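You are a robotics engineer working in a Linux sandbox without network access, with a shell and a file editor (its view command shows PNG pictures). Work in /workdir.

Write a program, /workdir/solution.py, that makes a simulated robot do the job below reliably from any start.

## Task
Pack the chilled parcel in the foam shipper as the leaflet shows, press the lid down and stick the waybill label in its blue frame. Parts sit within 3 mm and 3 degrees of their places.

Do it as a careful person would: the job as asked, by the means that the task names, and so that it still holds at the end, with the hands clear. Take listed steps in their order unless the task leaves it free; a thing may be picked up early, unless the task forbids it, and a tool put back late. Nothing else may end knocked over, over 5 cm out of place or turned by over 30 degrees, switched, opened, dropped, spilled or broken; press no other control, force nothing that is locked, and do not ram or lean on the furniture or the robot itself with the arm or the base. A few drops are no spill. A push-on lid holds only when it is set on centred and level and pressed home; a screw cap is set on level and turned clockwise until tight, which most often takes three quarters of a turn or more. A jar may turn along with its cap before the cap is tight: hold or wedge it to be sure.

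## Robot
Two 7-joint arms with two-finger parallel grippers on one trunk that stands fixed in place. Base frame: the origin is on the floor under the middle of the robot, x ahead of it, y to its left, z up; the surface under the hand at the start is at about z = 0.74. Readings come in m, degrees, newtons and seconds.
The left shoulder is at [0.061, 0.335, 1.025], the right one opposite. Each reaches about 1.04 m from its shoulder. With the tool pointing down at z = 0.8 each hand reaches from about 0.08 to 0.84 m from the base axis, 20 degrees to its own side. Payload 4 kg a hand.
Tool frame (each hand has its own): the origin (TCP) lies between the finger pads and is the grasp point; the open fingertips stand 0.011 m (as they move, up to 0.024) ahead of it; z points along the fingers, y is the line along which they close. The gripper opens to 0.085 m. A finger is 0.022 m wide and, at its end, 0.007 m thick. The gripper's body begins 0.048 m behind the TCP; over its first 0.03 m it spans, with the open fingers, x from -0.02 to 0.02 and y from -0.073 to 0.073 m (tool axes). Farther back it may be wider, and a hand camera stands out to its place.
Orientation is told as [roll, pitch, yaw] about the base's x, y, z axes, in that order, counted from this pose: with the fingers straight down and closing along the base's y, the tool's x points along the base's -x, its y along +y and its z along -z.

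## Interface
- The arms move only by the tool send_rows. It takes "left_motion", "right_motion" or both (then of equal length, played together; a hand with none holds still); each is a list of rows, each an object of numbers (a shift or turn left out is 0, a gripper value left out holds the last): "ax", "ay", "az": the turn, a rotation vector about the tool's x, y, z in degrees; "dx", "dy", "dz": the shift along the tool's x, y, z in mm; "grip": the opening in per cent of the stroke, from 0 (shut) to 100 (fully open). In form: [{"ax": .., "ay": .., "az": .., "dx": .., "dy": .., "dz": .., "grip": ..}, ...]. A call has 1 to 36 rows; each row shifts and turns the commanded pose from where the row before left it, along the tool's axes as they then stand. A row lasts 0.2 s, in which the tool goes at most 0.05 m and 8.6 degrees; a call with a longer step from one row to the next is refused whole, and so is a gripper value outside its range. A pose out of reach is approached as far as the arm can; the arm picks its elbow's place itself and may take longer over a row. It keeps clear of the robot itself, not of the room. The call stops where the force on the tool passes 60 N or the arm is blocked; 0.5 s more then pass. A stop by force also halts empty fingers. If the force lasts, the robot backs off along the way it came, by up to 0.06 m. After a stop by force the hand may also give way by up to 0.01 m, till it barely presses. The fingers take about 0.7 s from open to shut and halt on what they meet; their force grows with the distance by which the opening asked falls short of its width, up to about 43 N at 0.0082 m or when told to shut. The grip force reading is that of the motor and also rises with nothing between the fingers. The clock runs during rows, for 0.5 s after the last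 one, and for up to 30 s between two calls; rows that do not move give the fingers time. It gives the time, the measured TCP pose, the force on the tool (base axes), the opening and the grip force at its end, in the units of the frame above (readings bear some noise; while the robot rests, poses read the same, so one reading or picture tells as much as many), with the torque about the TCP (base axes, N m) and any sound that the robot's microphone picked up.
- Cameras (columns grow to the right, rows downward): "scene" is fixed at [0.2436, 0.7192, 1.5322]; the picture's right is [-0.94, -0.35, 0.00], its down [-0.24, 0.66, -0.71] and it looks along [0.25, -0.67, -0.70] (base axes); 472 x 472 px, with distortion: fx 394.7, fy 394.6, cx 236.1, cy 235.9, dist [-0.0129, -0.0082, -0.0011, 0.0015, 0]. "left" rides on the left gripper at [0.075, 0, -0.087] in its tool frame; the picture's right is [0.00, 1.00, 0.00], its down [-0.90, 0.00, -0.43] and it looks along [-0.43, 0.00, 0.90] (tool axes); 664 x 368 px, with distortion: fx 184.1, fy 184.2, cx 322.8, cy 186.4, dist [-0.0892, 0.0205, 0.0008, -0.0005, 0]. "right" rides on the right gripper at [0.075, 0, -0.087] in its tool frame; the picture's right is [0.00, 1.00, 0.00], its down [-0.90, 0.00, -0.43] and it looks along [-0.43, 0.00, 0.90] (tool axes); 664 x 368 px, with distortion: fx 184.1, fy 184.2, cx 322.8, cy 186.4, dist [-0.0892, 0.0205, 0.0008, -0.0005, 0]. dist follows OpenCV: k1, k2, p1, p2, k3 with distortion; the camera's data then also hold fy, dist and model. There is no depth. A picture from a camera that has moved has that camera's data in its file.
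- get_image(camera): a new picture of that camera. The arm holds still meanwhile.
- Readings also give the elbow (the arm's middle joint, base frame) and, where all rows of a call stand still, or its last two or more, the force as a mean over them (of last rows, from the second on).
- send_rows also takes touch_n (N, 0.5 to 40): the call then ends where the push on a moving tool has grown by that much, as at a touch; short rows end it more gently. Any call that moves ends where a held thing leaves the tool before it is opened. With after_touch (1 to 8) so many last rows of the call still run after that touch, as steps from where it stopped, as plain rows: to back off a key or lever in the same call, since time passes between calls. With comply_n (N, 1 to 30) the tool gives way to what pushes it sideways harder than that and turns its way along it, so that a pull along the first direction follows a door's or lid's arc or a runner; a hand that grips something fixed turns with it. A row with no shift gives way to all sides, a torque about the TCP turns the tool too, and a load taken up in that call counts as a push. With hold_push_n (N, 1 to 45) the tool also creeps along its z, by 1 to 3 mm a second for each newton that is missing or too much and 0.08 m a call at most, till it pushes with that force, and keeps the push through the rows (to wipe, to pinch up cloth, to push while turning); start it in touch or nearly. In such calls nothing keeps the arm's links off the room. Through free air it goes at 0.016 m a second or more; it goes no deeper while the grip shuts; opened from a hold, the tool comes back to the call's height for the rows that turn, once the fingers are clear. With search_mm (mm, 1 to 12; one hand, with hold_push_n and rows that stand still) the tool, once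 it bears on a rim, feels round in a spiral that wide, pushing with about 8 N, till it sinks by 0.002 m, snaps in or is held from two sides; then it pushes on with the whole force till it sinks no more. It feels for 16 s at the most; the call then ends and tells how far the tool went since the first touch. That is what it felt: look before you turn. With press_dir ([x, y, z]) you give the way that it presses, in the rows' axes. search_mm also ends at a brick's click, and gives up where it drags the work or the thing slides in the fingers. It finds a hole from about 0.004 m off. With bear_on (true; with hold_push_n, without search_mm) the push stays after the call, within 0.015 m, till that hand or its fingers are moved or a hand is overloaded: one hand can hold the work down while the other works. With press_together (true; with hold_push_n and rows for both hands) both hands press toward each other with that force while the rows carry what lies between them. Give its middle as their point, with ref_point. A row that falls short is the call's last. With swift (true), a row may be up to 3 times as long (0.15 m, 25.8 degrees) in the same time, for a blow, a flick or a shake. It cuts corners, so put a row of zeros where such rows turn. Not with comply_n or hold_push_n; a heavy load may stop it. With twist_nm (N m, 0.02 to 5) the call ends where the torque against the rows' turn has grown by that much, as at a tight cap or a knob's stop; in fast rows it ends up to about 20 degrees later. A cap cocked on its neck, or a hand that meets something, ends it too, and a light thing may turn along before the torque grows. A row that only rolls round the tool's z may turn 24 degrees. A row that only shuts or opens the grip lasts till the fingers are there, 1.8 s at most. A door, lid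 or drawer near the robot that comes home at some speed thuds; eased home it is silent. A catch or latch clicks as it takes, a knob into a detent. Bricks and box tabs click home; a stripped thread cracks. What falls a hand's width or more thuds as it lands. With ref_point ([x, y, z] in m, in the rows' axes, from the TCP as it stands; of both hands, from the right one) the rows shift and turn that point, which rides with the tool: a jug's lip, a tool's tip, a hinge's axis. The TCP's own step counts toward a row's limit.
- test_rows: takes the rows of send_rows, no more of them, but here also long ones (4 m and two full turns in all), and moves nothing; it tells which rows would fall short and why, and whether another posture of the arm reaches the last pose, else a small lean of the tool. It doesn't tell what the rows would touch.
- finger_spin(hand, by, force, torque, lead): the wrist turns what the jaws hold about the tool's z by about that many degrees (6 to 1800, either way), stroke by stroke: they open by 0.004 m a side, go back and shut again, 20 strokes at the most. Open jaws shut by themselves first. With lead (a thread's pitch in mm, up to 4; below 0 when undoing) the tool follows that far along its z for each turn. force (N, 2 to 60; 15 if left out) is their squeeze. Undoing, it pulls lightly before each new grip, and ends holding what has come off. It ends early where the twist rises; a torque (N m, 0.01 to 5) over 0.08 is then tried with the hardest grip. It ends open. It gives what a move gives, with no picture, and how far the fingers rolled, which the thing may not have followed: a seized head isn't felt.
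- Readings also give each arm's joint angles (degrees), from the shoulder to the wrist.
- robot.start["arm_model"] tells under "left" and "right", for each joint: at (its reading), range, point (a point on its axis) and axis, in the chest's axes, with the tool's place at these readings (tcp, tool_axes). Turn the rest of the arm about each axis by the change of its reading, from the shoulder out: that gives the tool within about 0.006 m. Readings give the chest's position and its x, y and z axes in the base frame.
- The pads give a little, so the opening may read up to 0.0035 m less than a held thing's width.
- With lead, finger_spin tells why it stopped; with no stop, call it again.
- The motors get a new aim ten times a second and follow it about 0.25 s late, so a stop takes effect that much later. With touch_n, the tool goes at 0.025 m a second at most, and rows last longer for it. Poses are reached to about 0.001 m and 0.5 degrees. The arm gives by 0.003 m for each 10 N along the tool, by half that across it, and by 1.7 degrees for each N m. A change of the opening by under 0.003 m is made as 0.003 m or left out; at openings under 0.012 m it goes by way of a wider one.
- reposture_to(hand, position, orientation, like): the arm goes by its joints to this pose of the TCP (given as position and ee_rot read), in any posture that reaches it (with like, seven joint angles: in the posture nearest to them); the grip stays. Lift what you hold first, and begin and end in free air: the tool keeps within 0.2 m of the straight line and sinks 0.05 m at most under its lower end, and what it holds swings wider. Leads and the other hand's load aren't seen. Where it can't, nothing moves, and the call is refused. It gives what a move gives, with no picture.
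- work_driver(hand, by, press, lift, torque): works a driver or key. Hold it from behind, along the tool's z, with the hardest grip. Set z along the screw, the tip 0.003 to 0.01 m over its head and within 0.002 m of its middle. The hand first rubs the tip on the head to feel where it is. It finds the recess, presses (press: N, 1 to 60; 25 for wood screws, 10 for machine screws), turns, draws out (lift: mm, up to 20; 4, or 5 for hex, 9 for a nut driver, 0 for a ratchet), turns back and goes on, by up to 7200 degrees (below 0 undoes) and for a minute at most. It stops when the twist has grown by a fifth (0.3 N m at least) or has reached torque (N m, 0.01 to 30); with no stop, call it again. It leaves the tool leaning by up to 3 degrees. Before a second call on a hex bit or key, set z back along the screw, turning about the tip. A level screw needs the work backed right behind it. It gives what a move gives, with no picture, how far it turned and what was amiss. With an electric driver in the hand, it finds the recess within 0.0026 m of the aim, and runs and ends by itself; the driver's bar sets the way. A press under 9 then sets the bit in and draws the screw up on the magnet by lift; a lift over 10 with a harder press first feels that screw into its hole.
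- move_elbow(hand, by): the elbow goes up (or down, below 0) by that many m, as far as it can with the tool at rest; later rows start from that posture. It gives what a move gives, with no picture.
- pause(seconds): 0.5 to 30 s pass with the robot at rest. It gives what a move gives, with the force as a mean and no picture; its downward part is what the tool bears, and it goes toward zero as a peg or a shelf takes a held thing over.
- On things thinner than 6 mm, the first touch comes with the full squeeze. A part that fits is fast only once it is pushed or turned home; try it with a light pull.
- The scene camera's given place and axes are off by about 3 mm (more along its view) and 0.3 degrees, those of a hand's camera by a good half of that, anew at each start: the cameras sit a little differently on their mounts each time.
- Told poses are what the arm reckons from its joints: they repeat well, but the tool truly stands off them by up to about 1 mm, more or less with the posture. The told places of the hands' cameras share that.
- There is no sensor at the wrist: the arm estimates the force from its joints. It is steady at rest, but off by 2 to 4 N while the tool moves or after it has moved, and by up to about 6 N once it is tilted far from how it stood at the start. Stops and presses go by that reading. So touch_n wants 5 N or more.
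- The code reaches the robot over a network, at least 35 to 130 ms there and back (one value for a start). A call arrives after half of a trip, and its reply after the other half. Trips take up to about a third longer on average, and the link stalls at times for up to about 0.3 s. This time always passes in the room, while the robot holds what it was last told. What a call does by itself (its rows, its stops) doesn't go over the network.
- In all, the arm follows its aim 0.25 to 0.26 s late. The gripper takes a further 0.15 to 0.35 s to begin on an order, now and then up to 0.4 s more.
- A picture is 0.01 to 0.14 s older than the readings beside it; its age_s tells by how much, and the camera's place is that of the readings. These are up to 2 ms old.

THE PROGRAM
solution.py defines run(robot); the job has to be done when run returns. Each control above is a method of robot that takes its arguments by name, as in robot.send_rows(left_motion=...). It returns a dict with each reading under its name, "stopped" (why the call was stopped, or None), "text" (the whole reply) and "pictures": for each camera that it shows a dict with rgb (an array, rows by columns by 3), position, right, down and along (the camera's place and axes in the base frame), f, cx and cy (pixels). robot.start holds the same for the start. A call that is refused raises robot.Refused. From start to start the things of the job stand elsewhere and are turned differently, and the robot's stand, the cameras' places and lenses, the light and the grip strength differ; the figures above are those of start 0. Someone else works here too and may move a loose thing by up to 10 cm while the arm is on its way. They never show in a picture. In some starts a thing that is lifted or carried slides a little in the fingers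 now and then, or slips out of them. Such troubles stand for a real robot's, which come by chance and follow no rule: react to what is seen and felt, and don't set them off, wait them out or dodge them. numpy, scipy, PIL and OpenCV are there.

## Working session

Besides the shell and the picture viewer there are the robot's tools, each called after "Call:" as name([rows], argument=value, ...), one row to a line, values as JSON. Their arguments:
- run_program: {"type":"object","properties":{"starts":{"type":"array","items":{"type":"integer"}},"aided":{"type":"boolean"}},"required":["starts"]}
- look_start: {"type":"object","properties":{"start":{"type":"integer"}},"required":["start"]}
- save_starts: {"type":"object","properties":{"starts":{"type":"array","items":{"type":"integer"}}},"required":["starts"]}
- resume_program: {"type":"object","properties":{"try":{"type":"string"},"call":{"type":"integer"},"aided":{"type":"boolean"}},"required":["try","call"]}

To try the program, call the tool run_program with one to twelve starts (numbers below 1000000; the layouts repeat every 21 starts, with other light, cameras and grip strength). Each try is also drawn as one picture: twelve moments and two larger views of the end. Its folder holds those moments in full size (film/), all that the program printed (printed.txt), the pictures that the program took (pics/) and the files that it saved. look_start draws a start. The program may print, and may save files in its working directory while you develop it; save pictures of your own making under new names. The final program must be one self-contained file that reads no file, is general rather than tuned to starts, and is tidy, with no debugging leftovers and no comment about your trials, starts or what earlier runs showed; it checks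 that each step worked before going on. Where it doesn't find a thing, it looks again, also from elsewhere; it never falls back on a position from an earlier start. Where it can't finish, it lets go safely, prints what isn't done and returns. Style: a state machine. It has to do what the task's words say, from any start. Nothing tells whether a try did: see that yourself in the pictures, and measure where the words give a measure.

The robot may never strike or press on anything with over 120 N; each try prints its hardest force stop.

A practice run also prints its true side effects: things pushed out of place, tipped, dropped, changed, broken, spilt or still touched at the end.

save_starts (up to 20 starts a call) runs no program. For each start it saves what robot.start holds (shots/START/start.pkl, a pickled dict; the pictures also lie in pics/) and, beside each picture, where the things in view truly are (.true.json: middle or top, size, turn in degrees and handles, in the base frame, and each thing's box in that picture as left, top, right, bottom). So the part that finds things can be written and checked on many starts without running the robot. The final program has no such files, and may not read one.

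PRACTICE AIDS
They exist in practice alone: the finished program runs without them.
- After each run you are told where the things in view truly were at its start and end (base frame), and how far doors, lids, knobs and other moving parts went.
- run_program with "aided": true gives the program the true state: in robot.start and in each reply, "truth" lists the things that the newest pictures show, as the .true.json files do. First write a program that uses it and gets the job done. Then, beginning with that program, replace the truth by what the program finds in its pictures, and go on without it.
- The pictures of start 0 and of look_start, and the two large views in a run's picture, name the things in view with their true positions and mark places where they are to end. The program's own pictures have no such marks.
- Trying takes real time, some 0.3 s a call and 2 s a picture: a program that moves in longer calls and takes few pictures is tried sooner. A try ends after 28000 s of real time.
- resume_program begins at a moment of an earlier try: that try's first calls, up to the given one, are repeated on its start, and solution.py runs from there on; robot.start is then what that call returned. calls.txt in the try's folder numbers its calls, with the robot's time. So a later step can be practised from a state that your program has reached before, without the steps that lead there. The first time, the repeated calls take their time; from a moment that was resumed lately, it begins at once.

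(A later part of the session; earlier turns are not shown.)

```bash
cd /workdir; cat src/p70_job.py
```

```text
# ---------------------------------------------------------------- the job

MOST_SETBACKS, MOST_SURVEYS, MOST_DRAGS = 20, 5, 8
# A part that doesn't go in is tried a little aside, in the shipper's axes.
NUDGES = 0.0015 * np.array([(0, 0, 0), (0, 0, 0), (1, 0, 0), (-1, 0, 0), (0, 1, 0), (0, -1, 0)])


class Job:
    """A state machine: each state is a method that does one step, checks it and gives the next state.
    A step that fails raises a Setback, which leads to the state `recover`."""

    def __init__(self, robot):
        self.link, self.room = Link(robot), Room()
        self.arms = [Arm(self.link, hand) for hand in HANDS]
        self.views, self.pressed = {}, set()
        self.plan = self.print = self.sought = None
        self.setbacks = self.surveys = self.drags = 0

    def run(self, state=None):
        state = state or self.survey
        while state:
            try:
                state = state()
            except Setback as setback:
                print(f"{state.__name__}: {setback}")
                self.setbacks += 1
                state = self.recover if self.setbacks <= MOST_SETBACKS else self.finish

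    def free_arms(self):
        return [arm for arm in self.arms if not arm.load]

    def use(self, arm):
        """Makes this arm the working one, and puts the other out of the way."""
        self.arms.sort(key=lambda other: other is not arm)
        self.arms[1].retire(self.room)
        return arm

    def look_round(self, spot, height=0.24):
        """Three views of a spot from above, with a free arm."""
        arm, poses = easiest_views(self.room, self.free_arms(), spot, height)
        self.use(arm)
        views = []
        for pose in poses:
            arm.travel(pose, self.room)
            views.append(arm.look())
        return views

    def review(self, spot):
        """Looks round a spot where something fell, and notes if that has shifted the shipper or the lid."""
        room, views = self.room, self.look_round(spot)
        for lid in room.loose(LID):
            locate(room, lid, views)
        if not sight_shipper(room, views) and apart(room.one(SHIPPER).pose, Pose(spot)) < 0.2:
            with contextlib.suppress(Setback):
                self.find_shipper()
        return views

    def look_down(self, spot, spin=0):
        """A close view of a spot from above, with a free arm."""
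        arm = self.use(self.free_arms()[0])
        axes = hand_axes(bearing(arm.aim.R[:, 0]) + spin)
        arm.travel(arm.within_reach(Pose(spot - 0.03 * axes[:, 0], axes).at_height(spot[2] + 0.15)), self.room)
        return arm.look()

    def find_shipper(self):
        """Looks for the open shipper round its last place."""
        last = self.room.one(SHIPPER).pose
        views = self.look_round(last.p)
        if not sight_shipper(self.room, views, [pose for pose, _ in SHIPPER.spot(views, around(last, 0.16), 4)]):
            raise Setback("the shipper isn't in sight")

    # ---- taking stock

    def survey(self):
        """Each arm looks over its half of the bench, each time from a little elsewhere."""
        shift = np.array([(0, 0), (-0.09, 0.07), (0.04, -0.07)][self.surveys % 3])
        self.surveys += 1
        for arm in sorted(self.free_arms(), key=lambda arm: -abs(arm.pose.p[1])):
            if arm in self.views:
                continue
            self.use(arm)
            out, views = arm.kinematics.outward, []
            for x, y, side in ((0.56, 0.42, -90), (0.56, 0.18, -90), (0.58, 0.04, 0)):
                pose = Pose((x + shift[0], out * (y + shift[1]), 1.03), hand_axes(out * side))
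                arm.travel(arm.within_reach(pose), self.room)
                views.append(arm.look())
            if not arm.calibrated:
                self.calibrate(arm, views)
            self.views[arm] = views
        return self.take_stock

    def calibrate(self, arm, views):
        """Takes the camera's colour cast from the table, and its mount error from close looks at the shipper."""
        gain = (TABLE_COLOUR / np.median(np.vstack([view.table_colours() for view in views]), 0)).astype(np.float32)
        arm.gain = arm.gain * gain
        for view in views:
            view.rgb *= gain
        pose = spot_shipper(views)
        if not pose:
            raise Setback("the shipper isn't in sight")
        for side, height in ((-60, 0.92), (10, 0.90), (100, 0.88)):
            axes = hand_axes(-arm.kinematics.outward * side)
            arm.travel(arm.within_reach(Pose(pose.p - 0.025 * axes[:, 0], axes).at_height(height)), self.room)
            views.append(arm.look())
        mount, pose = calibrate(views, SHIPPER.shape, pose, arm.mount)
        fits = [Fit(SHIPPER.shape, pose, [view], ON_LEVEL / 100, reaches=(2,)) for view in views]
        if any(fit.seen > 100 and fit.share < 0.5 for fit in fits) or not all(fit.good() for fit in fits[-3:]):
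            raise Setback("the shipper's pictures don't agree")
        arm.mount, arm.calibrated = mount, True
        self.room.things = [Thing(SHIPPER, pose)]

    def take_stock(self):
        """Notes all things that aren't packed yet."""
        room, views, self.views = self.room, sum(self.views.values(), []), {}
        if not room.one(RACK):
            rack = find_rack(views)
            if not rack:
                raise Setback("the divider rack isn't in sight")
            room.furnish(rack, views)
        held = [arm.load.thing for arm in self.arms if arm.load]
        room.things = [thing for thing in room.things if thing.place or thing.kind in (SHIPPER, RACK) or thing in held]
        rack = room.one(RACK).pose
        room.things += [Thing(kind, fit.pose) for kind, fit in racked(rack, views)]
        area = (*BENCH[:2], rack.p[1] - 0.52, rack.p[1] + 0.58)
        for kind in (LID, LABEL, CHILLI, HONEY, BRICK):
            fits = [fit for fit in kind.find(views, area, STOCK[kind] + 1) if not room.in_shipper(fit.pose)]
            room.things += [Thing(kind, fit.pose) for fit in fits[:STOCK[kind] - len(room.all(kind))]]
        for label in room.loose(LABEL):
            room.dispenser = label.pose = label.pose if label.pose.R[0, 0] > 0 else label.pose @ Pose.flat(0, 0, 0, 180)
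        for kind, look in LOOKS.items():
            pose = len(room.all(kind)) < STOCK[kind] and look.find(views, room, area)
            if pose:
                self.sought = Thing(kind, pose)
                room.things.append(self.sought)
                return self.seek
        return self.choose

    def look_again(self):
        return self.survey if self.surveys < MOST_SURVEYS else self.finish

    def choose(self):
        """Picks the next step of the leaflet."""
        room, self.plan = self.room, None
        if not all(map(room.at, PACKING)):
            return self.plan_move
        if LID not in self.pressed:
            return self.press_lid
        if room.at(LABEL_PLACE):
            return self.inspect_label if LABEL in self.pressed else self.press_label
        self.plan = next((arm.load for arm in self.arms if arm.load), None)
        if self.plan:
            return self.post_watcher
        return self.sight_label if room.one(LABEL) else self.look_again

    # ---- packing

    def plan_move(self):
        room, shipper, arms = self.room, self.room.one(SHIPPER).pose, self.free_arms()
        place = next(place for place in PACKING if not room.at(place))
        loose, target = sorted(room.loose(place.kind), key=lambda thing: apart(thing.pose, shipper)), shipper @ place.pose
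        fallen, standing = ([thing for thing in loose if thing.fallen == case] for case in (True, False))
        plans = itertools.chain((rescue_plan(room, arms, thing, target, place) for thing in fallen),
                                (best_plan(room, arms, thing, GRASPS[thing.kind], target, place) for thing in standing),
                                (staging_plan(room, arms, thing, target) for thing in standing))
        self.plan = next(filter(None, plans), None)
        if self.plan:
            return self.approach
        self.sought = next(iter(fallen), None)
        return self.drag if fallen and self.drags < MOST_DRAGS else self.look_again

    def drag(self):
        """Draws a fallen part that can't be taken up out into the open, with the fingertips pressed on it."""
        self.drags += 1
        plan = drag_plan(self.room, self.free_arms(), self.sought)
        if not plan:
            return self.look_again
        arm, pad, shift = plan
        self.use(arm).travel(pad.raised(0.03), self.room, opening=0)
        arm.line(pad.raised(-0.015), 0.003, touch_n=6)
        arm.follow(between(arm.aim, arm.aim.moved(shift), 0.005), hold_push_n=7, press_dir=(-pad.R[2]).tolist())
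        arm.lift(0.05)
        self.sought.pose = self.sought.pose.moved(shift)
        return self.seek

    def approach(self):
        plan, arm = self.plan, self.use(self.plan.arm)
        planned = plan.thing.pose
        arm.travel(arm.within_reach(plan.before(0.018)), self.room, plan.grasp.opening)
        if plan.thing.fallen:
            return self.take
        if not locate(self.room, plan.thing, [arm.look()]):
            raise Setback(f"the {plan.thing.kind.name} isn't where it was")
        if apart(planned, plan.thing.pose) > 0.008 or planned.angle_to(plan.thing.pose) > 8:
            return self.choose
        return self.take

    def take(self):
        plan, arm = self.plan, self.plan.arm
        pick = plan.pick()
        arm.go(plan.before(0.005))
        if arm.line(pick, 0.005, touch_n=10):
            arm.settle(pick)
        elif not (plan.thing.fallen and arm.is_at(pick, 0.005, 3)):
            raise Setback("the fingers met something")
        arm.grip(0)
        if plan.thing.kind is LID:
            arm.follow([arm.aim])
        if not plan.is_held():
            arm.grip(plan.grasp.opening)
            raise Setback(f"the fingers missed the {plan.thing.kind.name}")
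        arm.load = plan
        if not plan.grasp.tipped.tilt:
            plan.note_hold(arm.pose)
        arm.line(arm.aim.moved(0.02 * (UP if plan.thing.fallen else (plan.thing.pose @ plan.grasp.tipped).R[:, 2])), 0.007)
        return self.carry

    def hand_over(self):
        """Passes the part to the other hand, which takes it as it has to go in."""
        giving, taking, room = self.plan, self.plan.sequel, self.room
        giver, taker = giving.arm, taking.arm
        giver.travel(giving.put(room), room)
        giving.check_hold()
        hold = giver.pose @ giving.in_hand @ taking.grasp.tool
        taker.travel(hold @ Pose(-0.09 * UP), room, taking.grasp.opening)
        taker.go(hold @ Pose(-0.05 * UP), 0.02)
        if taker.line(hold, 0.005, touch_n=8):
            taker.grip(0)
        if not taking.is_held():
            taker.grip(taking.grasp.opening)
            taker.back_off(0.09)
            raise Setback(f"the other hand missed the {giving.thing.kind.name}")
        self.plan = taker.load = taking
        giver.let_go()
        giver.back_off(0.08)
        return self.carry

    def carry(self):
        """Brings the thing over the shipper, and looks at both."""
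        plan, arm, room = self.plan, self.use(self.plan.arm), self.room
        kind = plan.thing.kind
        plan.check_hold()
        if plan.sequel:
            return self.hand_over
        if plan.unsure:
            return self.show_divider
        above = plan.put(room).raised(room.highest(plan.thing) + HEADROOM - plan.target(room).p[2])
        if kind is LID:
            above = above.moved(0.14 * above.R[:, 1] * np.sign(above.R[:, 1] @ (plan.pick().p - above.p) or 1))
        arm.travel(arm.within_reach(above), room)
        plan.check_hold()
        view = arm.look()
        if kind not in DIVIDERS:
            plan.note_slide(view, plan.held_kind().shape)
        view.hide(arm.pose.at(plan.outline()))
        if plan.place.packed and not sight_shipper(room, [view]):
            return self.seek_shipper
        return self.set_lid if plan.place is LID_PLACE else self.insert

    def seek_shipper(self):
        self.find_shipper()
        return self.carry

    def line_up(self, entry):
        """Brings the held thing over its place and down to the entry. Gives by how much the aim must lead."""
        arm = self.plan.arm
        if apart(arm.aim, entry) > 0.004 or arm.aim.angle_to(entry) > 2:
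            arm.go(arm.within_reach(entry.at_height(max(arm.aim.p[2], entry.p[2] + 0.015))))
        if not arm.line(entry, 0.005, touch_n=8):
            raise Setback(f"the {self.plan.thing.kind.name} met something above its place")
        return arm.settle(entry).p - entry.p

    def insert(self):
        """Lowers the thing till it touches, which must be where it stands on the floor."""
        plan, arm, room = self.plan, self.plan.arm, self.room
        axes = room.one(SHIPPER).pose.R
        put, bias = plan.put(room).moved(axes @ NUDGES[plan.tries % len(NUDGES)]), axes @ plan.place.bias
        rim = TABLE + LIP - plan.target(room).p[2] if plan.place.packed else 0.0
        put = put.moved(self.line_up(put.moved(bias).raised(rim + 0.005)))
        corners = [arm.aim]
        if plan.place.packed:
            corners += [put.moved(bias).raised(rim - 0.006), put.raised(rim - 0.012), put.raised(0.006)]
        path = [pose for a, b in zip(corners, corners[1:]) for pose in between(a, b, 0.004)]
        arm.follow(path + between(corners[-1], put.raised(-0.01), 0.002), touch_n=8)
        if not plan.is_held() or abs(arm.pose.p[2] - plan.put(room).p[2]) > 0.005:
            raise Setback(f"the {plan.thing.kind.name} doesn't go in")
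        return self.let_go

    def set_lid(self):
        """A squeezed lid is too narrow for the shipper: it is set on the bottles' caps and sinks as it is let go."""
        plan, arm = self.plan, self.plan.arm
        put, end = plan.put(self.room), plan.target(self.room).R[:, 0] * np.sign(plan.grasp.tool.p[0])
        put = put.moved(-0.0007 * end)
        put = put.moved(self.line_up(put.raised(CAPS - LEDGE + 0.008)))
        arm.line(put.raised(CAPS - LEDGE + 0.001 if plan.held_kind() is SQUEEZED_LID else 0.0), 0.003, touch_n=8)
        return self.let_go

    def let_go(self):
        plan, arm, room = self.plan, self.plan.arm, self.room
        plan.thing.pose, plan.thing.place = plan.target(room), plan.place if plan.place.packed else None
        plan.thing.fallen = False
        arm.let_go()
        clear = arm.aim.raised(plan.grasp.depth + 0.008)
        above = arm.within_reach(clear.at_height(room.highest() + 0.06))
        arm.follow(between(arm.aim, clear, 0.012) + between(clear, above, 0.03))
        arm.grip(FULL_OPENING)
        if not plan.place.packed:
            return self.choose
        return self.inspect_lid if plan.place is LID_PLACE else self.inspect

    def inspect(self):
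        """Checks that the part stands in its place; in doubt, from other sides."""
        thing, left_at, view = self.plan.thing, self.plan.thing.pose, self.plan.arm.look()
        if sight_shipper(self.room, [view]) and stands_packed(thing, view):
            return self.choose
        self.find_shipper()
        if any(stands_packed(thing, self.look_down(thing.pose.p, spin)) for spin in (0, -90)):
            return self.choose
        thing.pose, thing.place = left_at, None
        raise Setback(f"the {thing.kind.name} isn't in its place")

    # ---- the lid

    def inspect_lid(self):
        """Checks that the lid lies level and flush on the shipper. If not, it counts as loose where it lies."""
        room, lid, self.plan = self.room, self.room.one(LID), None
        fit = Fit(LID.shape, lid.pose, [self.look_down(lid.pose.p)], ANYHOW, reaches=(8, 4, 2, 2))
        pose = fit.pose if fit.good(0.7) else find_lid(self.look_round(lid.pose.p), lid.pose)
        if pose and np.abs(pose.at(slab(SHIPPER_HALF, 0, 0))[:, 2] - TABLE - LEDGE).max() < 0.004:
            flush = Pose.flat(*pose.p[:2], TABLE, pose.yaw)
            room.move(room.one(SHIPPER), flush)
            room.move(lid, flush.raised(LEDGE))
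            lid.place = LID_PLACE
            return self.choose
        lid.place = None
        self.pressed.discard(LID)
        if pose:
            room.move(lid, pose)
        else:
            room.things.remove(lid)
        raise Setback("the lid isn't seated")

    def press(self, spots, forces):
        arm, pads = easiest_press(self.room, self.free_arms(), spots)
        if not arm:
            raise Setback("the lid can't be reached")
        self.use(arm).press(pads, forces, self.room)

    def press_lid(self):
        self.press(self.room.one(LID).pose.at([(x, 0, LID_TOP) for x in (0, 0.06, -0.06)]), (35, 18, 18))
        self.pressed.add(LID)
        return self.inspect_lid

    # ---- the label

    def sight_label(self):
        """Finds the label on its feeder and learns its print."""
        room, label = self.room, self.room.one(LABEL)
        arm = self.use(min(self.arms, key=lambda arm: np.linalg.norm(arm.kinematics.shoulder - label.pose.p)))
        arm.travel(arm.within_reach(label.pose @ Pose((-0.09, 0, 0.06), hand_axes(0, 30))), room)
        view, last = arm.look(), label.pose
        if not locate(room, label, [view]):
            room.things.remove(label)
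            raise Setback("the label isn't on its feeder")
        room.dispenser = label.pose
        if apart(label.pose, last) > 0.015:
            return self.sight_label
        self.print, self.plan = Print(view, label.pose), label_plan(room, self.arms)
        if not self.plan:
            raise Setback("the label can't be reached")
        return self.pinch_label

    def pinch_label(self):
        """Takes the label by the end that stands out from the feeder."""
        plan, arm, room = self.plan, self.use(self.plan.arm), self.room
        pinch = plan.pick()
        before = pinch.moved(-0.03 * plan.thing.pose.R[:, 0])
        arm.travel(before, room, LABEL_OPENING)
        came = arm.line(pinch, 0.006, touch_n=10)
        if came:
            arm.settle(pinch)
            arm.grip(0)
        if not came or arm.width > 0.008:
            arm.grip(LABEL_OPENING)
            arm.line(before, 0.006)
            raise Setback("the fingers met the feeder")
        arm.line(pinch.raised(0.03), 0.005)
        arm.line(arm.within_reach(before.raised(0.19)), 0.015)
        if shows_paper(arm.look(), plan.thing.pose):
            raise Setback("the label stayed on its feeder")
        arm.load = plan
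        return self.post_watcher

    def post_watcher(self):
        """The free hand takes up a post from which it sees the frame, and checks that the lid is where it was."""
        plan, room, watcher = self.plan, self.room, self.free_arms()[0]
        for post in lookouts(room, watcher, plan)[2 * plan.tries:][:10]:
            path = watcher.way(post, room)
            if path and watcher.follow(path, FULL_OPENING):
                break
        else:
            raise Setback("there is no post from which to watch the label")
        if not sight_frame(watcher.look(), plan.frame(room)):
            raise Setback("the lid isn't where it was")
        return self.lay_label

    def steer_label(self, rise, looks):
        """Slides the label on its far edge till the watcher sees it in line with the frame. Tells whether it is."""
        plan, arm, room, watcher = self.plan, self.plan.arm, self.room, self.free_arms()[0]
        for _ in range(looks):
            view = watcher.look()
            view.hide_hand(arm.pose, arm.width)
            off = self.print.match(view, plan.frame(room), max(rise, 0))
            if not off or np.linalg.norm(off.p) < 0.001 and abs(off.yaw) < 1:
                return bool(off)
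            plan.shift = off.inv() @ plan.shift
            arm.line(plan.laying(room, rise), 0.003)
        return False

    def lay_label(self):
        """Sets the hanging label down on its far edge, where the glue doesn't take yet, and steers it into place."""
        plan, arm, room = self.plan, self.plan.arm, self.room
        arc = plan.arc(room, plan.hanging, STEEP)
        arm.travel(arc[0].raised(0.03), room)
        if not arm.follow(between(arm.aim, arc[0], 0.01) + arc[1:]) or not self.steer_label(STEEP, 6):
            plan.shift = Pose()
            raise Setback("the label isn't seen in line with its frame")
        return self.stick_label

    def stick_label(self):
        """Lays the label out, and draws the lower finger level from under its end, so as not to lift it."""
        plan, arm, room = self.plan, self.plan.arm, self.room
        arm.follow(plan.arc(room, STEEP, SHALLOW))
        self.steer_label(SHALLOW, 4)
        arm.follow(plan.arc(room, SHALLOW, LAID))
        plan.thing.pose, plan.thing.place = plan.frame(room), LABEL_PLACE
        arm.let_go()
        arm.line(arm.aim.moved(-0.026 * plan.frame(room).R[:, 0]), 0.0015)
        arm.line(arm.aim.moved(-0.02 * arm.aim.R[:, 2]), 0.005)
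        arm.lift(0.06)
        return self.choose

    def press_label(self):
        spots = [(x, y, 0) for x in (0.026, 0.052, 0, -0.026, -0.052) for y in (0, 0.034, -0.034)]
        self.press(self.room.one(LABEL).pose.at(spots), itertools.repeat(12))
        self.pressed.add(LABEL)
        return self.inspect_lid

    def inspect_label(self):
        """Checks that the label lies in its frame. One that is stuck amiss can only be told of."""
        label = self.room.one(LABEL)
        off = self.print.match(self.look_down(self.room.one(LID).pose.p), label.pose)
        if not off or np.linalg.norm(off.p) > 0.003 or abs(off.yaw) > 3:
            label.place = None
        return self.finish

    # ---- when a step has failed

    def recover(self):
        """Takes the hands up, and goes on with what is still held or looks for what isn't."""
        plan, room = self.plan, self.room
        for arm in self.arms:
            arm.line(arm.within_reach(arm.aloft(arm.aim, room)), 0.012)
        if not all(arm.calibrated for arm in self.arms) or not room.one(RACK):
            return self.survey
        if plan:
            plan.tries += 1
        if room.at(LID_PLACE):
            return self.inspect_lid
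        if not plan or plan.thing.place:
            return self.choose
        self.sought = plan.thing
        return self.retry if plan.arm.load else self.seek

    def retry(self):
        plan, thing = self.plan, self.plan.thing
        if not plan.is_held():
            below = plan.arm.pose @ plan.in_hand
            if plan.place.packed and apart(below, plan.target(self.room)) < 0.01:
                return self.let_go
            plan.arm.load = None
            if apart(below, thing.pose) > 0.01:
                thing.pose = Pose.flat(*below.p[:2], TABLE, below.yaw)
            return self.seek
        if plan.tries > len(NUDGES):
            plan.turn_back(self.room)
        return self.show_divider if thing.kind in DIVIDERS and plan.tries % 3 == 1 and not plan.sequel else self.carry

    def show_divider(self):
        """Shows the held divider to the other hand's camera, as its own sees it only edge on."""
        plan, arm, room, watcher = self.plan, self.use(self.plan.arm), self.room, self.free_arms()[0]
        options = []
        for x, side, quarter in itertools.product((0.48, 0.55, 0.62), (60, 75, 90, 105), (90, -90)):
            spot, side = np.array([x, 0, 0.89]), -side * watcher.kinematics.outward
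            shown = Pose.flat(*spot, side + quarter) @ plan.in_hand.inv()
            post = Pose(spot - 0.17 * heading(side) + 0.04 * UP, hand_axes(side, 60))
            options.append((effort(room, arm, shown, 0.0, plan.thing) + effort(room, watcher, post, FULL_OPENING, None), shown, post))
        _, shown, post = min(options, key=first)
        arm.travel(shown, room)
        plan.check_hold()
        watcher.travel(post, room)
        view = watcher.look()
        align_on_finger(view, arm.pose, arm.width)
        view.hide_hand(arm.pose, arm.width)
        plan.note_slide(view, plan.thing.kind.outline)
        plan.unsure = False
        return self.carry

    def seek(self):
        """Looks for a thing that was moved or has fallen."""
        room, thing, self.plan = self.room, self.sought, None
        if thing.kind is LID:
            return self.inspect_lid
        views = self.review(thing.middle())
        if thing.kind not in DIVIDERS and not thing.fallen and locate(room, thing, views, 0.2):
            return self.choose
        look = LOOKS[thing.kind]
        pose = look.find(views, room, around(thing.pose, 0.2), thing)
        if pose and apart(pose, thing.pose) > 0.06:
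            pose = look.find(self.review(pose.at(look.middle)), room, around(pose, 0.12), thing)
        if not pose:
            room.things.remove(thing)
            return self.look_again
        thing.pose, thing.fallen = pose, thing.kind in DIVIDERS or pose.tilt > 1 or pose.p[2] > TABLE + 0.001
        return self.choose

    def finish(self):
        """Puts back what is still held, takes the hands away and tells what isn't done."""
        room = self.room
        for arm in self.arms:
            with contextlib.suppress(Setback):
                if arm.load:
                    back = arm.load.turn_back(room)
                    arm.travel(back.raised(0.04), room)
                    arm.line(back, 0.004, touch_n=8)
                    arm.let_go()
                arm.retire(room)
        undone = [f"a {place.kind.name} isn't in its place" for place in PACKING + [LABEL_PLACE] if not room.at(place)]
        undone += [f"the {kind.name} isn't pressed down" for kind in (LID, LABEL) if kind not in self.pressed]
        print("Not done: " + "; ".join(undone) if undone else "The parcel is packed, shut and labelled.")


def run(robot):
    Job(robot).run()
```

```bash
cd /workdir; cat src/p00_head.py src/p05_const.py src/p10_geom.py src/p20_kin.py src/p25_hand.py src/p45_room.py
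```

```text
"""Pack the chilled parcel: dividers, bottles, ice bricks, lid and waybill label."""
import contextlib
import copy
import functools
import itertools
import operator

import cv2
import numpy as np
from scipy import ndimage, optimize, spatial
from scipy.spatial.transform import Rotation

UP = np.array([0.0, 0.0, 1.0])
HANDS, SIDES = ("left", "right"), (-1, 1)
first = operator.itemgetter(0)
# Sizes in metres. A thing's origin is the middle of its underside, its x its long level axis.
TABLE = 0.740
SHIPPER_HALF = (0.1365, 0.078)          # outside of the shipper and of the lid
CAVITY_HALF = (0.119, 0.0605)
CROSS_WALL = 0.093                      # the walls between the bottles' bay and the brick pockets
FLOOR, WALL_TOP, LEDGE, LIP, CAPS = 0.015, 0.042, 0.054, 0.063, 0.093
LID_TOP, HANDLE_TOP = 0.0555, 0.074
HANDLE_AT, HANDLE_HALF = 0.101, (0.011, 0.035)
FRAME_HALF, FRAME_LINE = (0.0745, 0.0555), 0.004
LABEL_HALF, LABEL_LEVEL = (0.065, 0.046), 0.0755
RACK_HALF, RACK_TOP, RACK_SLOTS = (0.099, 0.058), 0.005, (-0.026, 0.012, 0.050)
FULL_OPENING = 0.085
CAMERA_AT = np.array([0.075, 0, -0.087])


# ---------------------------------------------------------------- geometry

def unit(v):
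    v = np.asarray(v, float)
    return v / np.linalg.norm(v, axis=-1, keepdims=True)


def turn(axis, degrees):
    """Rotation matrix of a turn about an axis."""
    return Rotation.from_rotvec(unit(axis) * degrees, degrees=True).as_matrix()


def turn_vector(R):
    """Rotation vector of a matrix, in degrees."""
    return Rotation.from_matrix(R).as_rotvec(degrees=True)


def heading(degrees):
    return np.array([np.cos(np.radians(degrees)), np.sin(np.radians(degrees)), 0.0])


def bearing(v):
    return float(np.degrees(np.arctan2(v[1], v[0])))


def wrap(degrees, period=360.0):
    return (degrees + period / 2) % period - period / 2


class Pose:
    """A rigid frame: its origin p and its axes, the columns of R."""

    def __init__(self, p=(0, 0, 0), R=None):
        self.p = np.array(p, float)
        self.R = np.eye(3) if R is None else np.array(R, float)

    @staticmethod
    def flat(x, y, z, yaw):
        return Pose((x, y, z), turn(UP, yaw))

    def __matmul__(self, other):
        return Pose(self.p + self.R @ other.p, self.R @ other.R)

    def inv(self):
        return Pose(-self.R.T @ self.p, self.R.T)

    def at(self, points):
        """Own coordinates to outer ones."""
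        return np.asarray(points, float) @ self.R.T + self.p

    def local(self, points):
        """Outer coordinates to own ones."""
        return (np.asarray(points, float) - self.p) @ self.R

    def moved(self, shift):
        return Pose(self.p + shift, self.R)

    def raised(self, height):
        return self.moved(UP * height)

    def at_height(self, z):
        return self.raised(z - self.p[2])

    def nudged(self, step):
        """Shifted by step[:3] and turned by step[3:] (radians) about its origin, in outer axes."""
        return Pose(self.p + step[:3], Rotation.from_rotvec(step[3:6]).as_matrix() @ self.R)

    def angle_to(self, other):
        return float(np.linalg.norm(turn_vector(self.R.T @ other.R)))

    @property
    def yaw(self):
        return bearing(self.R[:, 0])

    @property
    def tilt(self):
        return float(np.degrees(np.arccos(np.clip(self.R[2, 2], -1, 1))))


def apart(a, b):
    """The level distance between two poses."""
    return float(np.hypot(*(a.p - b.p)[:2]))


def hand_axes(camera_side, pitch=0.0, lean=0.0):
    """Tool axes: fingers down with the camera toward the bearing camera_side, then swung toward the
    camera's side by pitch (about the closing line) and toward the tool's y by lean."""
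    x = heading(camera_side)
    R = np.column_stack([x, np.cross(-UP, x), -UP])
    return R @ turn((0, 1, 0), pitch) @ turn((-1, 0, 0), lean)


# ---------------------------------------------------------------- arm kinematics

def spin_z(a):
    c, s, o = np.cos(a), np.sin(a), np.zeros_like(a)
    return np.stack([c, -s, o, s, c, o, o, o, o + 1], -1).reshape(a.shape + (3, 3))


def spin_y(a):
    c, s, o = np.cos(a), np.sin(a), np.zeros_like(a)
    return np.stack([c, o, s, o, o + 1, o, -s, o, c], -1).reshape(a.shape + (3, 3))


class Kinematics:
    """A shoulder-elbow-wrist model of one arm, taken from the arm model that the robot tells."""

    SWIVELS = np.radians(np.arange(-80.0, 81.0, 8.0))

    def __init__(self, model, chest):
        self.model, self.chest = model, chest
        self.limits = np.array(model["range"], float)
        tool, points, axes = self.forward(np.zeros(7))
        self.shoulder = np.array([points[0][0], points[0][1], points[1][2]])
        self.upper = points[3][2] - points[1][2]
        self.fore = points[5][2] - points[3][2]
        self.hand = tool.p[2] - points[5][2]
        self.signs = np.sign(axes[:, 1] + axes[:, 2])
        self.flange = tool.R
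        self.outward = np.sign(self.shoulder[1])

    def forward(self, q):
        """The tool's pose, and each joint's point and axis, at these joint angles."""
        m, link, points, axes = self.model, self.chest, [], []
        for point, axis, zero, angle in zip(m["point"], m["axis"], m["at"], q):
            points.append(link.at(point))
            axes.append(link.R @ unit(axis))
            R = turn(axis, angle - zero)
            link = link @ Pose(np.array(point) - R @ point, R)
        return link @ Pose(m["tcp"], np.array(m["tool_axes"]).T), np.array(points), np.array(axes)

    def wrist(self, pose):
        """Where the wrist is for a tool pose, counted from the shoulder."""
        return pose.p - self.hand * pose.R[:, 2] - self.shoulder

    def nearest(self, height):
        """The least level distance of the wrist at this height at which the upper arm still leans forward."""
        elbow = self.upper * heading(82)
        return elbow[0] + np.sqrt(max(self.fore ** 2 - (elbow[1] - height) ** 2, 0))

    def posture(self, pose, longest=0.722):
        """The easiest joint angles for a pose and their cost, or (None, inf) if it is out of reach."""
        wrist = self.wrist(pose)
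        d = np.linalg.norm(wrist)
        if not 0.275 < d < longest:
            return None, np.inf
        n = wrist / d
        top = unit(UP - n * n[2])
        side = np.cross(top, n) * self.outward
        along = (d * d + self.upper ** 2 - self.fore ** 2) / (2 * d)
        swivel = self.SWIVELS[:, None]
        elbow = n * along + np.sqrt(self.upper ** 2 - along ** 2) * (top * np.cos(swivel) + side * np.sin(swivel))
        a1, a2 = np.arctan2(elbow[:, 1], elbow[:, 0]), np.arccos(elbow[:, 2] / self.upper)
        R = spin_z(a1) @ spin_y(a2)
        fore = np.einsum("nji,nj->ni", R, (wrist - elbow) / self.fore)
        a3, a4 = np.arctan2(fore[:, 1], fore[:, 0]), np.arccos(np.clip(fore[:, 2], -1, 1))
        W = (R @ spin_z(a3) @ spin_y(a4)).transpose(0, 2, 1) @ pose.R @ self.flange.T
        a5, a6 = np.arctan2(W[:, 1, 2], W[:, 0, 2]), np.arccos(np.clip(W[:, 2, 2], -1, 1))
        a7 = np.arctan2(W[:, 2, 1], -W[:, 2, 0])
        both = [(a1, a2, a3, a4, a5, a6, a7), (a1, a2, a3, a4, a5 + np.pi, -a6, a7 + np.pi)]
        q = wrap(np.degrees(np.vstack([np.stack(a, 1) for a in both]))) * self.signs
        room = np.minimum(q - self.limits[:, 0], self.limits[:, 1] - q)
        cost = (np.tile((np.degrees(self.SWIVELS) - 12) / 40, 2) ** 2 + (q[:, 4] / 100) ** 4 + (q[:, 6] / 140) ** 4
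                + (np.clip(20 - np.abs(q[:, 5]), 0, None) / 20) ** 2
                + (np.clip(20 - room, 0, None) ** 2).sum(1) / 150 + (max(d - 0.68, 0) / 0.03) ** 2
                + (max(self.nearest(wrist[2]) - np.hypot(*wrist[:2]), 0) / 0.01) ** 2)
        cost[room.min(1) < 5] = np.inf
        best = int(np.argmin(cost))
        return (q[best], float(cost[best])) if np.isfinite(cost[best]) else (None, np.inf)


# ---------------------------------------------------------------- the hand's shape

def box_corners(x, y, z):
    return np.array([(a, b, c) for a in x for b in y for c in z], float)


def circle(radius, z, count=28):
    return np.array([radius * heading(360 * (k + 0.5) / count) + z * UP for k in range(count)])


def tip_ahead(opening):
    """How far the fingertips stand ahead of the TCP: they swing forward as they shut."""
    return np.sqrt(0.05715 ** 2 - (opening / 2 - 0.005) ** 2) - 0.0325


def fingertips(spot, axes):
    """The tool's pose at which the shut fingertips, pitched or not, just touch a level face at this spot."""
    return Pose(spot - tip_ahead(0) * axes[:, 2] + 0.011 * np.sign(round(axes[2, 0], 2)) * axes[:, 0], axes)


def finger_sections(opening):
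    """Cross sections of one finger from its tip back to the palm, each as four corners in tool axes."""
    y, tip = opening / 2, tip_ahead(opening)
    rows = [(tip, y, y + 0.007, 0.011), (tip - 0.019, y, y + 0.010, 0.011), (tip - 0.036, y, y + 0.016, 0.014),
            (tip - 0.050, 0.6 * y, y + 0.030, 0.020), (-0.062, 0.0, 0.054 + 0.45 * y, 0.020),
            (-0.085, 0.0, 0.054 + 0.45 * y, 0.020)]
    return [box_corners((-x, x), (inner, outer), (z,)) for z, inner, outer, x in rows]


@functools.lru_cache(maxsize=None)
def hand_points(opening):
    """Points over the fingers, palm, wrist and camera in tool axes, for checking the room around them."""
    s = finger_sections(opening)
    finger = np.vstack([a + (b - a) * t for a, b in zip(s, s[1:]) for t in (0, 0.33, 0.67)] + s[-1:])
    finger = np.vstack([finger, finger * [0, 1, 1]])
    return np.vstack([finger, finger * [1, -1, 1]]
                     + [circle(r, -z, 12) for z, r in ((0.085, 0.038), (0.12, 0.044), (0.17, 0.047),
                                                       (0.22, 0.047), (0.27, 0.047), (0.32, 0.05))]
                     + [box_corners((0.058,), (-0.02, 0.02), (-0.092,)),
                        box_corners((0.092,), (-0.02, 0.02), (-0.076,)),
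                        box_corners((0.106,), (-0.02, 0.02), (-0.105,)),
                        box_corners((0.085,), (-0.046, 0, 0.046), (-0.150, -0.185)),
                        box_corners((-0.062,), (-0.025, 0.025), (-0.090, -0.135))])


# ---------------------------------------------------------------- the room

class Thing:
    """A thing of the job where it was last seen; `place` is its place in the shipper once it is packed.
    It is `fallen` if it doesn't stand on the table or in the rack."""

    def __init__(self, kind, pose):
        self.kind, self.pose, self.place, self.fallen = kind, pose, None, False

    def corners(self):
        return self.pose.at(self.kind.corners)

    def middle(self):
        return self.pose.at(UP * self.kind.height / 2)

    def likeliest(self, pose):
        """Of the poses in which the thing looks the same, the one that is turned least from its last."""
        spin = pose.yaw - self.pose.yaw
        return pose @ Pose.flat(0, 0, 0, wrap(spin, self.kind.period) - spin) if self.kind.period else pose


# The fixed furniture, in the axes of the divider rack, whose y faces the robot.
LEAFLET = Body((0.215, 0.05), 0, 0.31, (0, -0.05))
LEAFLET_FOOT = Pose((0, -0.064, 0), turn((1, 0, 0), 30))
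NEXT_LEAFLET_AT = -0.755
NEXT_STATIONS = [Body((0.205, 0.1125), 0, 0.092, (-0.655, 0.1425)), Body((0.2, 0.3), 0, 0.07, (0.79, 0.1))]
BACK_WALL = Body((1.0, 0.1), 0, 1.0, (0, -0.35))
TRUNK = Body((0.13, 0.42), 0, 1.15)
DISPENSER = Body((0.060, 0.059), -LABEL_LEVEL, 0, (0.019, 0))


class Room:
    """What stands on the table."""

    def __init__(self):
        self.things, self.dispenser = [], None
        self.furniture = [(Pose(), [TRUNK])]

    def furnish(self, rack, views):
        """Notes the rack and the furniture round it. The views tell where along the wall the leaflet leans."""
        foot, xs = rack @ LEAFLET_FOOT, np.arange(-0.4, 0.5, 0.005)
        points = foot.at([[(x, 0, z) for z in (0.04, 0.06, 0.08, 0.1, 0.12)] for x in xs])
        votes = sum(view.sample(view.clear * (view.plane("is cream") - 0.4), view.project(points)) for view in views)
        leaflet_at = xs[np.argmax(np.convolve(votes.sum(1), np.ones(85), "same"))]
        self.things.append(Thing(RACK, rack))
        self.furniture += [(foot @ Pose((x, 0, 0)), [LEAFLET]) for x in (leaflet_at, NEXT_LEAFLET_AT)]
        self.furniture.append((rack, NEXT_STATIONS + [BACK_WALL]))

    def all(self, kind):
        return [thing for thing in self.things if thing.kind is kind]

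    def one(self, kind):
        return next(iter(self.all(kind)), None)

    def loose(self, kind):
        return [thing for thing in self.all(kind) if not thing.place]

    def at(self, place):
        return next((thing for thing in self.things if thing.place is place), None)

    def in_shipper(self, pose):
        return bool((np.abs(self.one(SHIPPER).pose.local(pose.p)[:2]) < SHIPPER_HALF).all())

    def move(self, thing, pose):
        """Notes a thing's new pose. What is packed goes along with the shipper."""
        pose = thing.likeliest(pose)
        if thing.kind is SHIPPER:
            for packed in self.things:
                if packed.place:
                    packed.pose = pose @ thing.pose.inv() @ packed.pose
        thing.pose = pose

    def obstacles(self, without=None):
        found = self.furniture + [(t.pose, t.kind.bodies) for t in self.things if t is not without]
        return found + [(self.dispenser, [DISPENSER])] if self.dispenser else found

    def gaps(self, points, without=None, heed=0.04):
        """The distances of these points from the table, and then from each obstacle that lies within `heed`."""
        gaps = [points[:, 2].min() - TABLE, heed]
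        for pose, bodies in self.obstacles(without):
            local = pose.local(points)
            low, high = local.min(0) - heed, local.max(0) + heed
            gaps += [body.distance(local).min() for body in bodies
                     if (body.centre + body.half > low).all() and (body.centre - body.half < high).all()]
        return np.array(gaps)

    def highest(self, without=None):
        return max([TABLE + 0.095] + [thing.corners()[:, 2].max() for thing in self.things if thing is not without])
```

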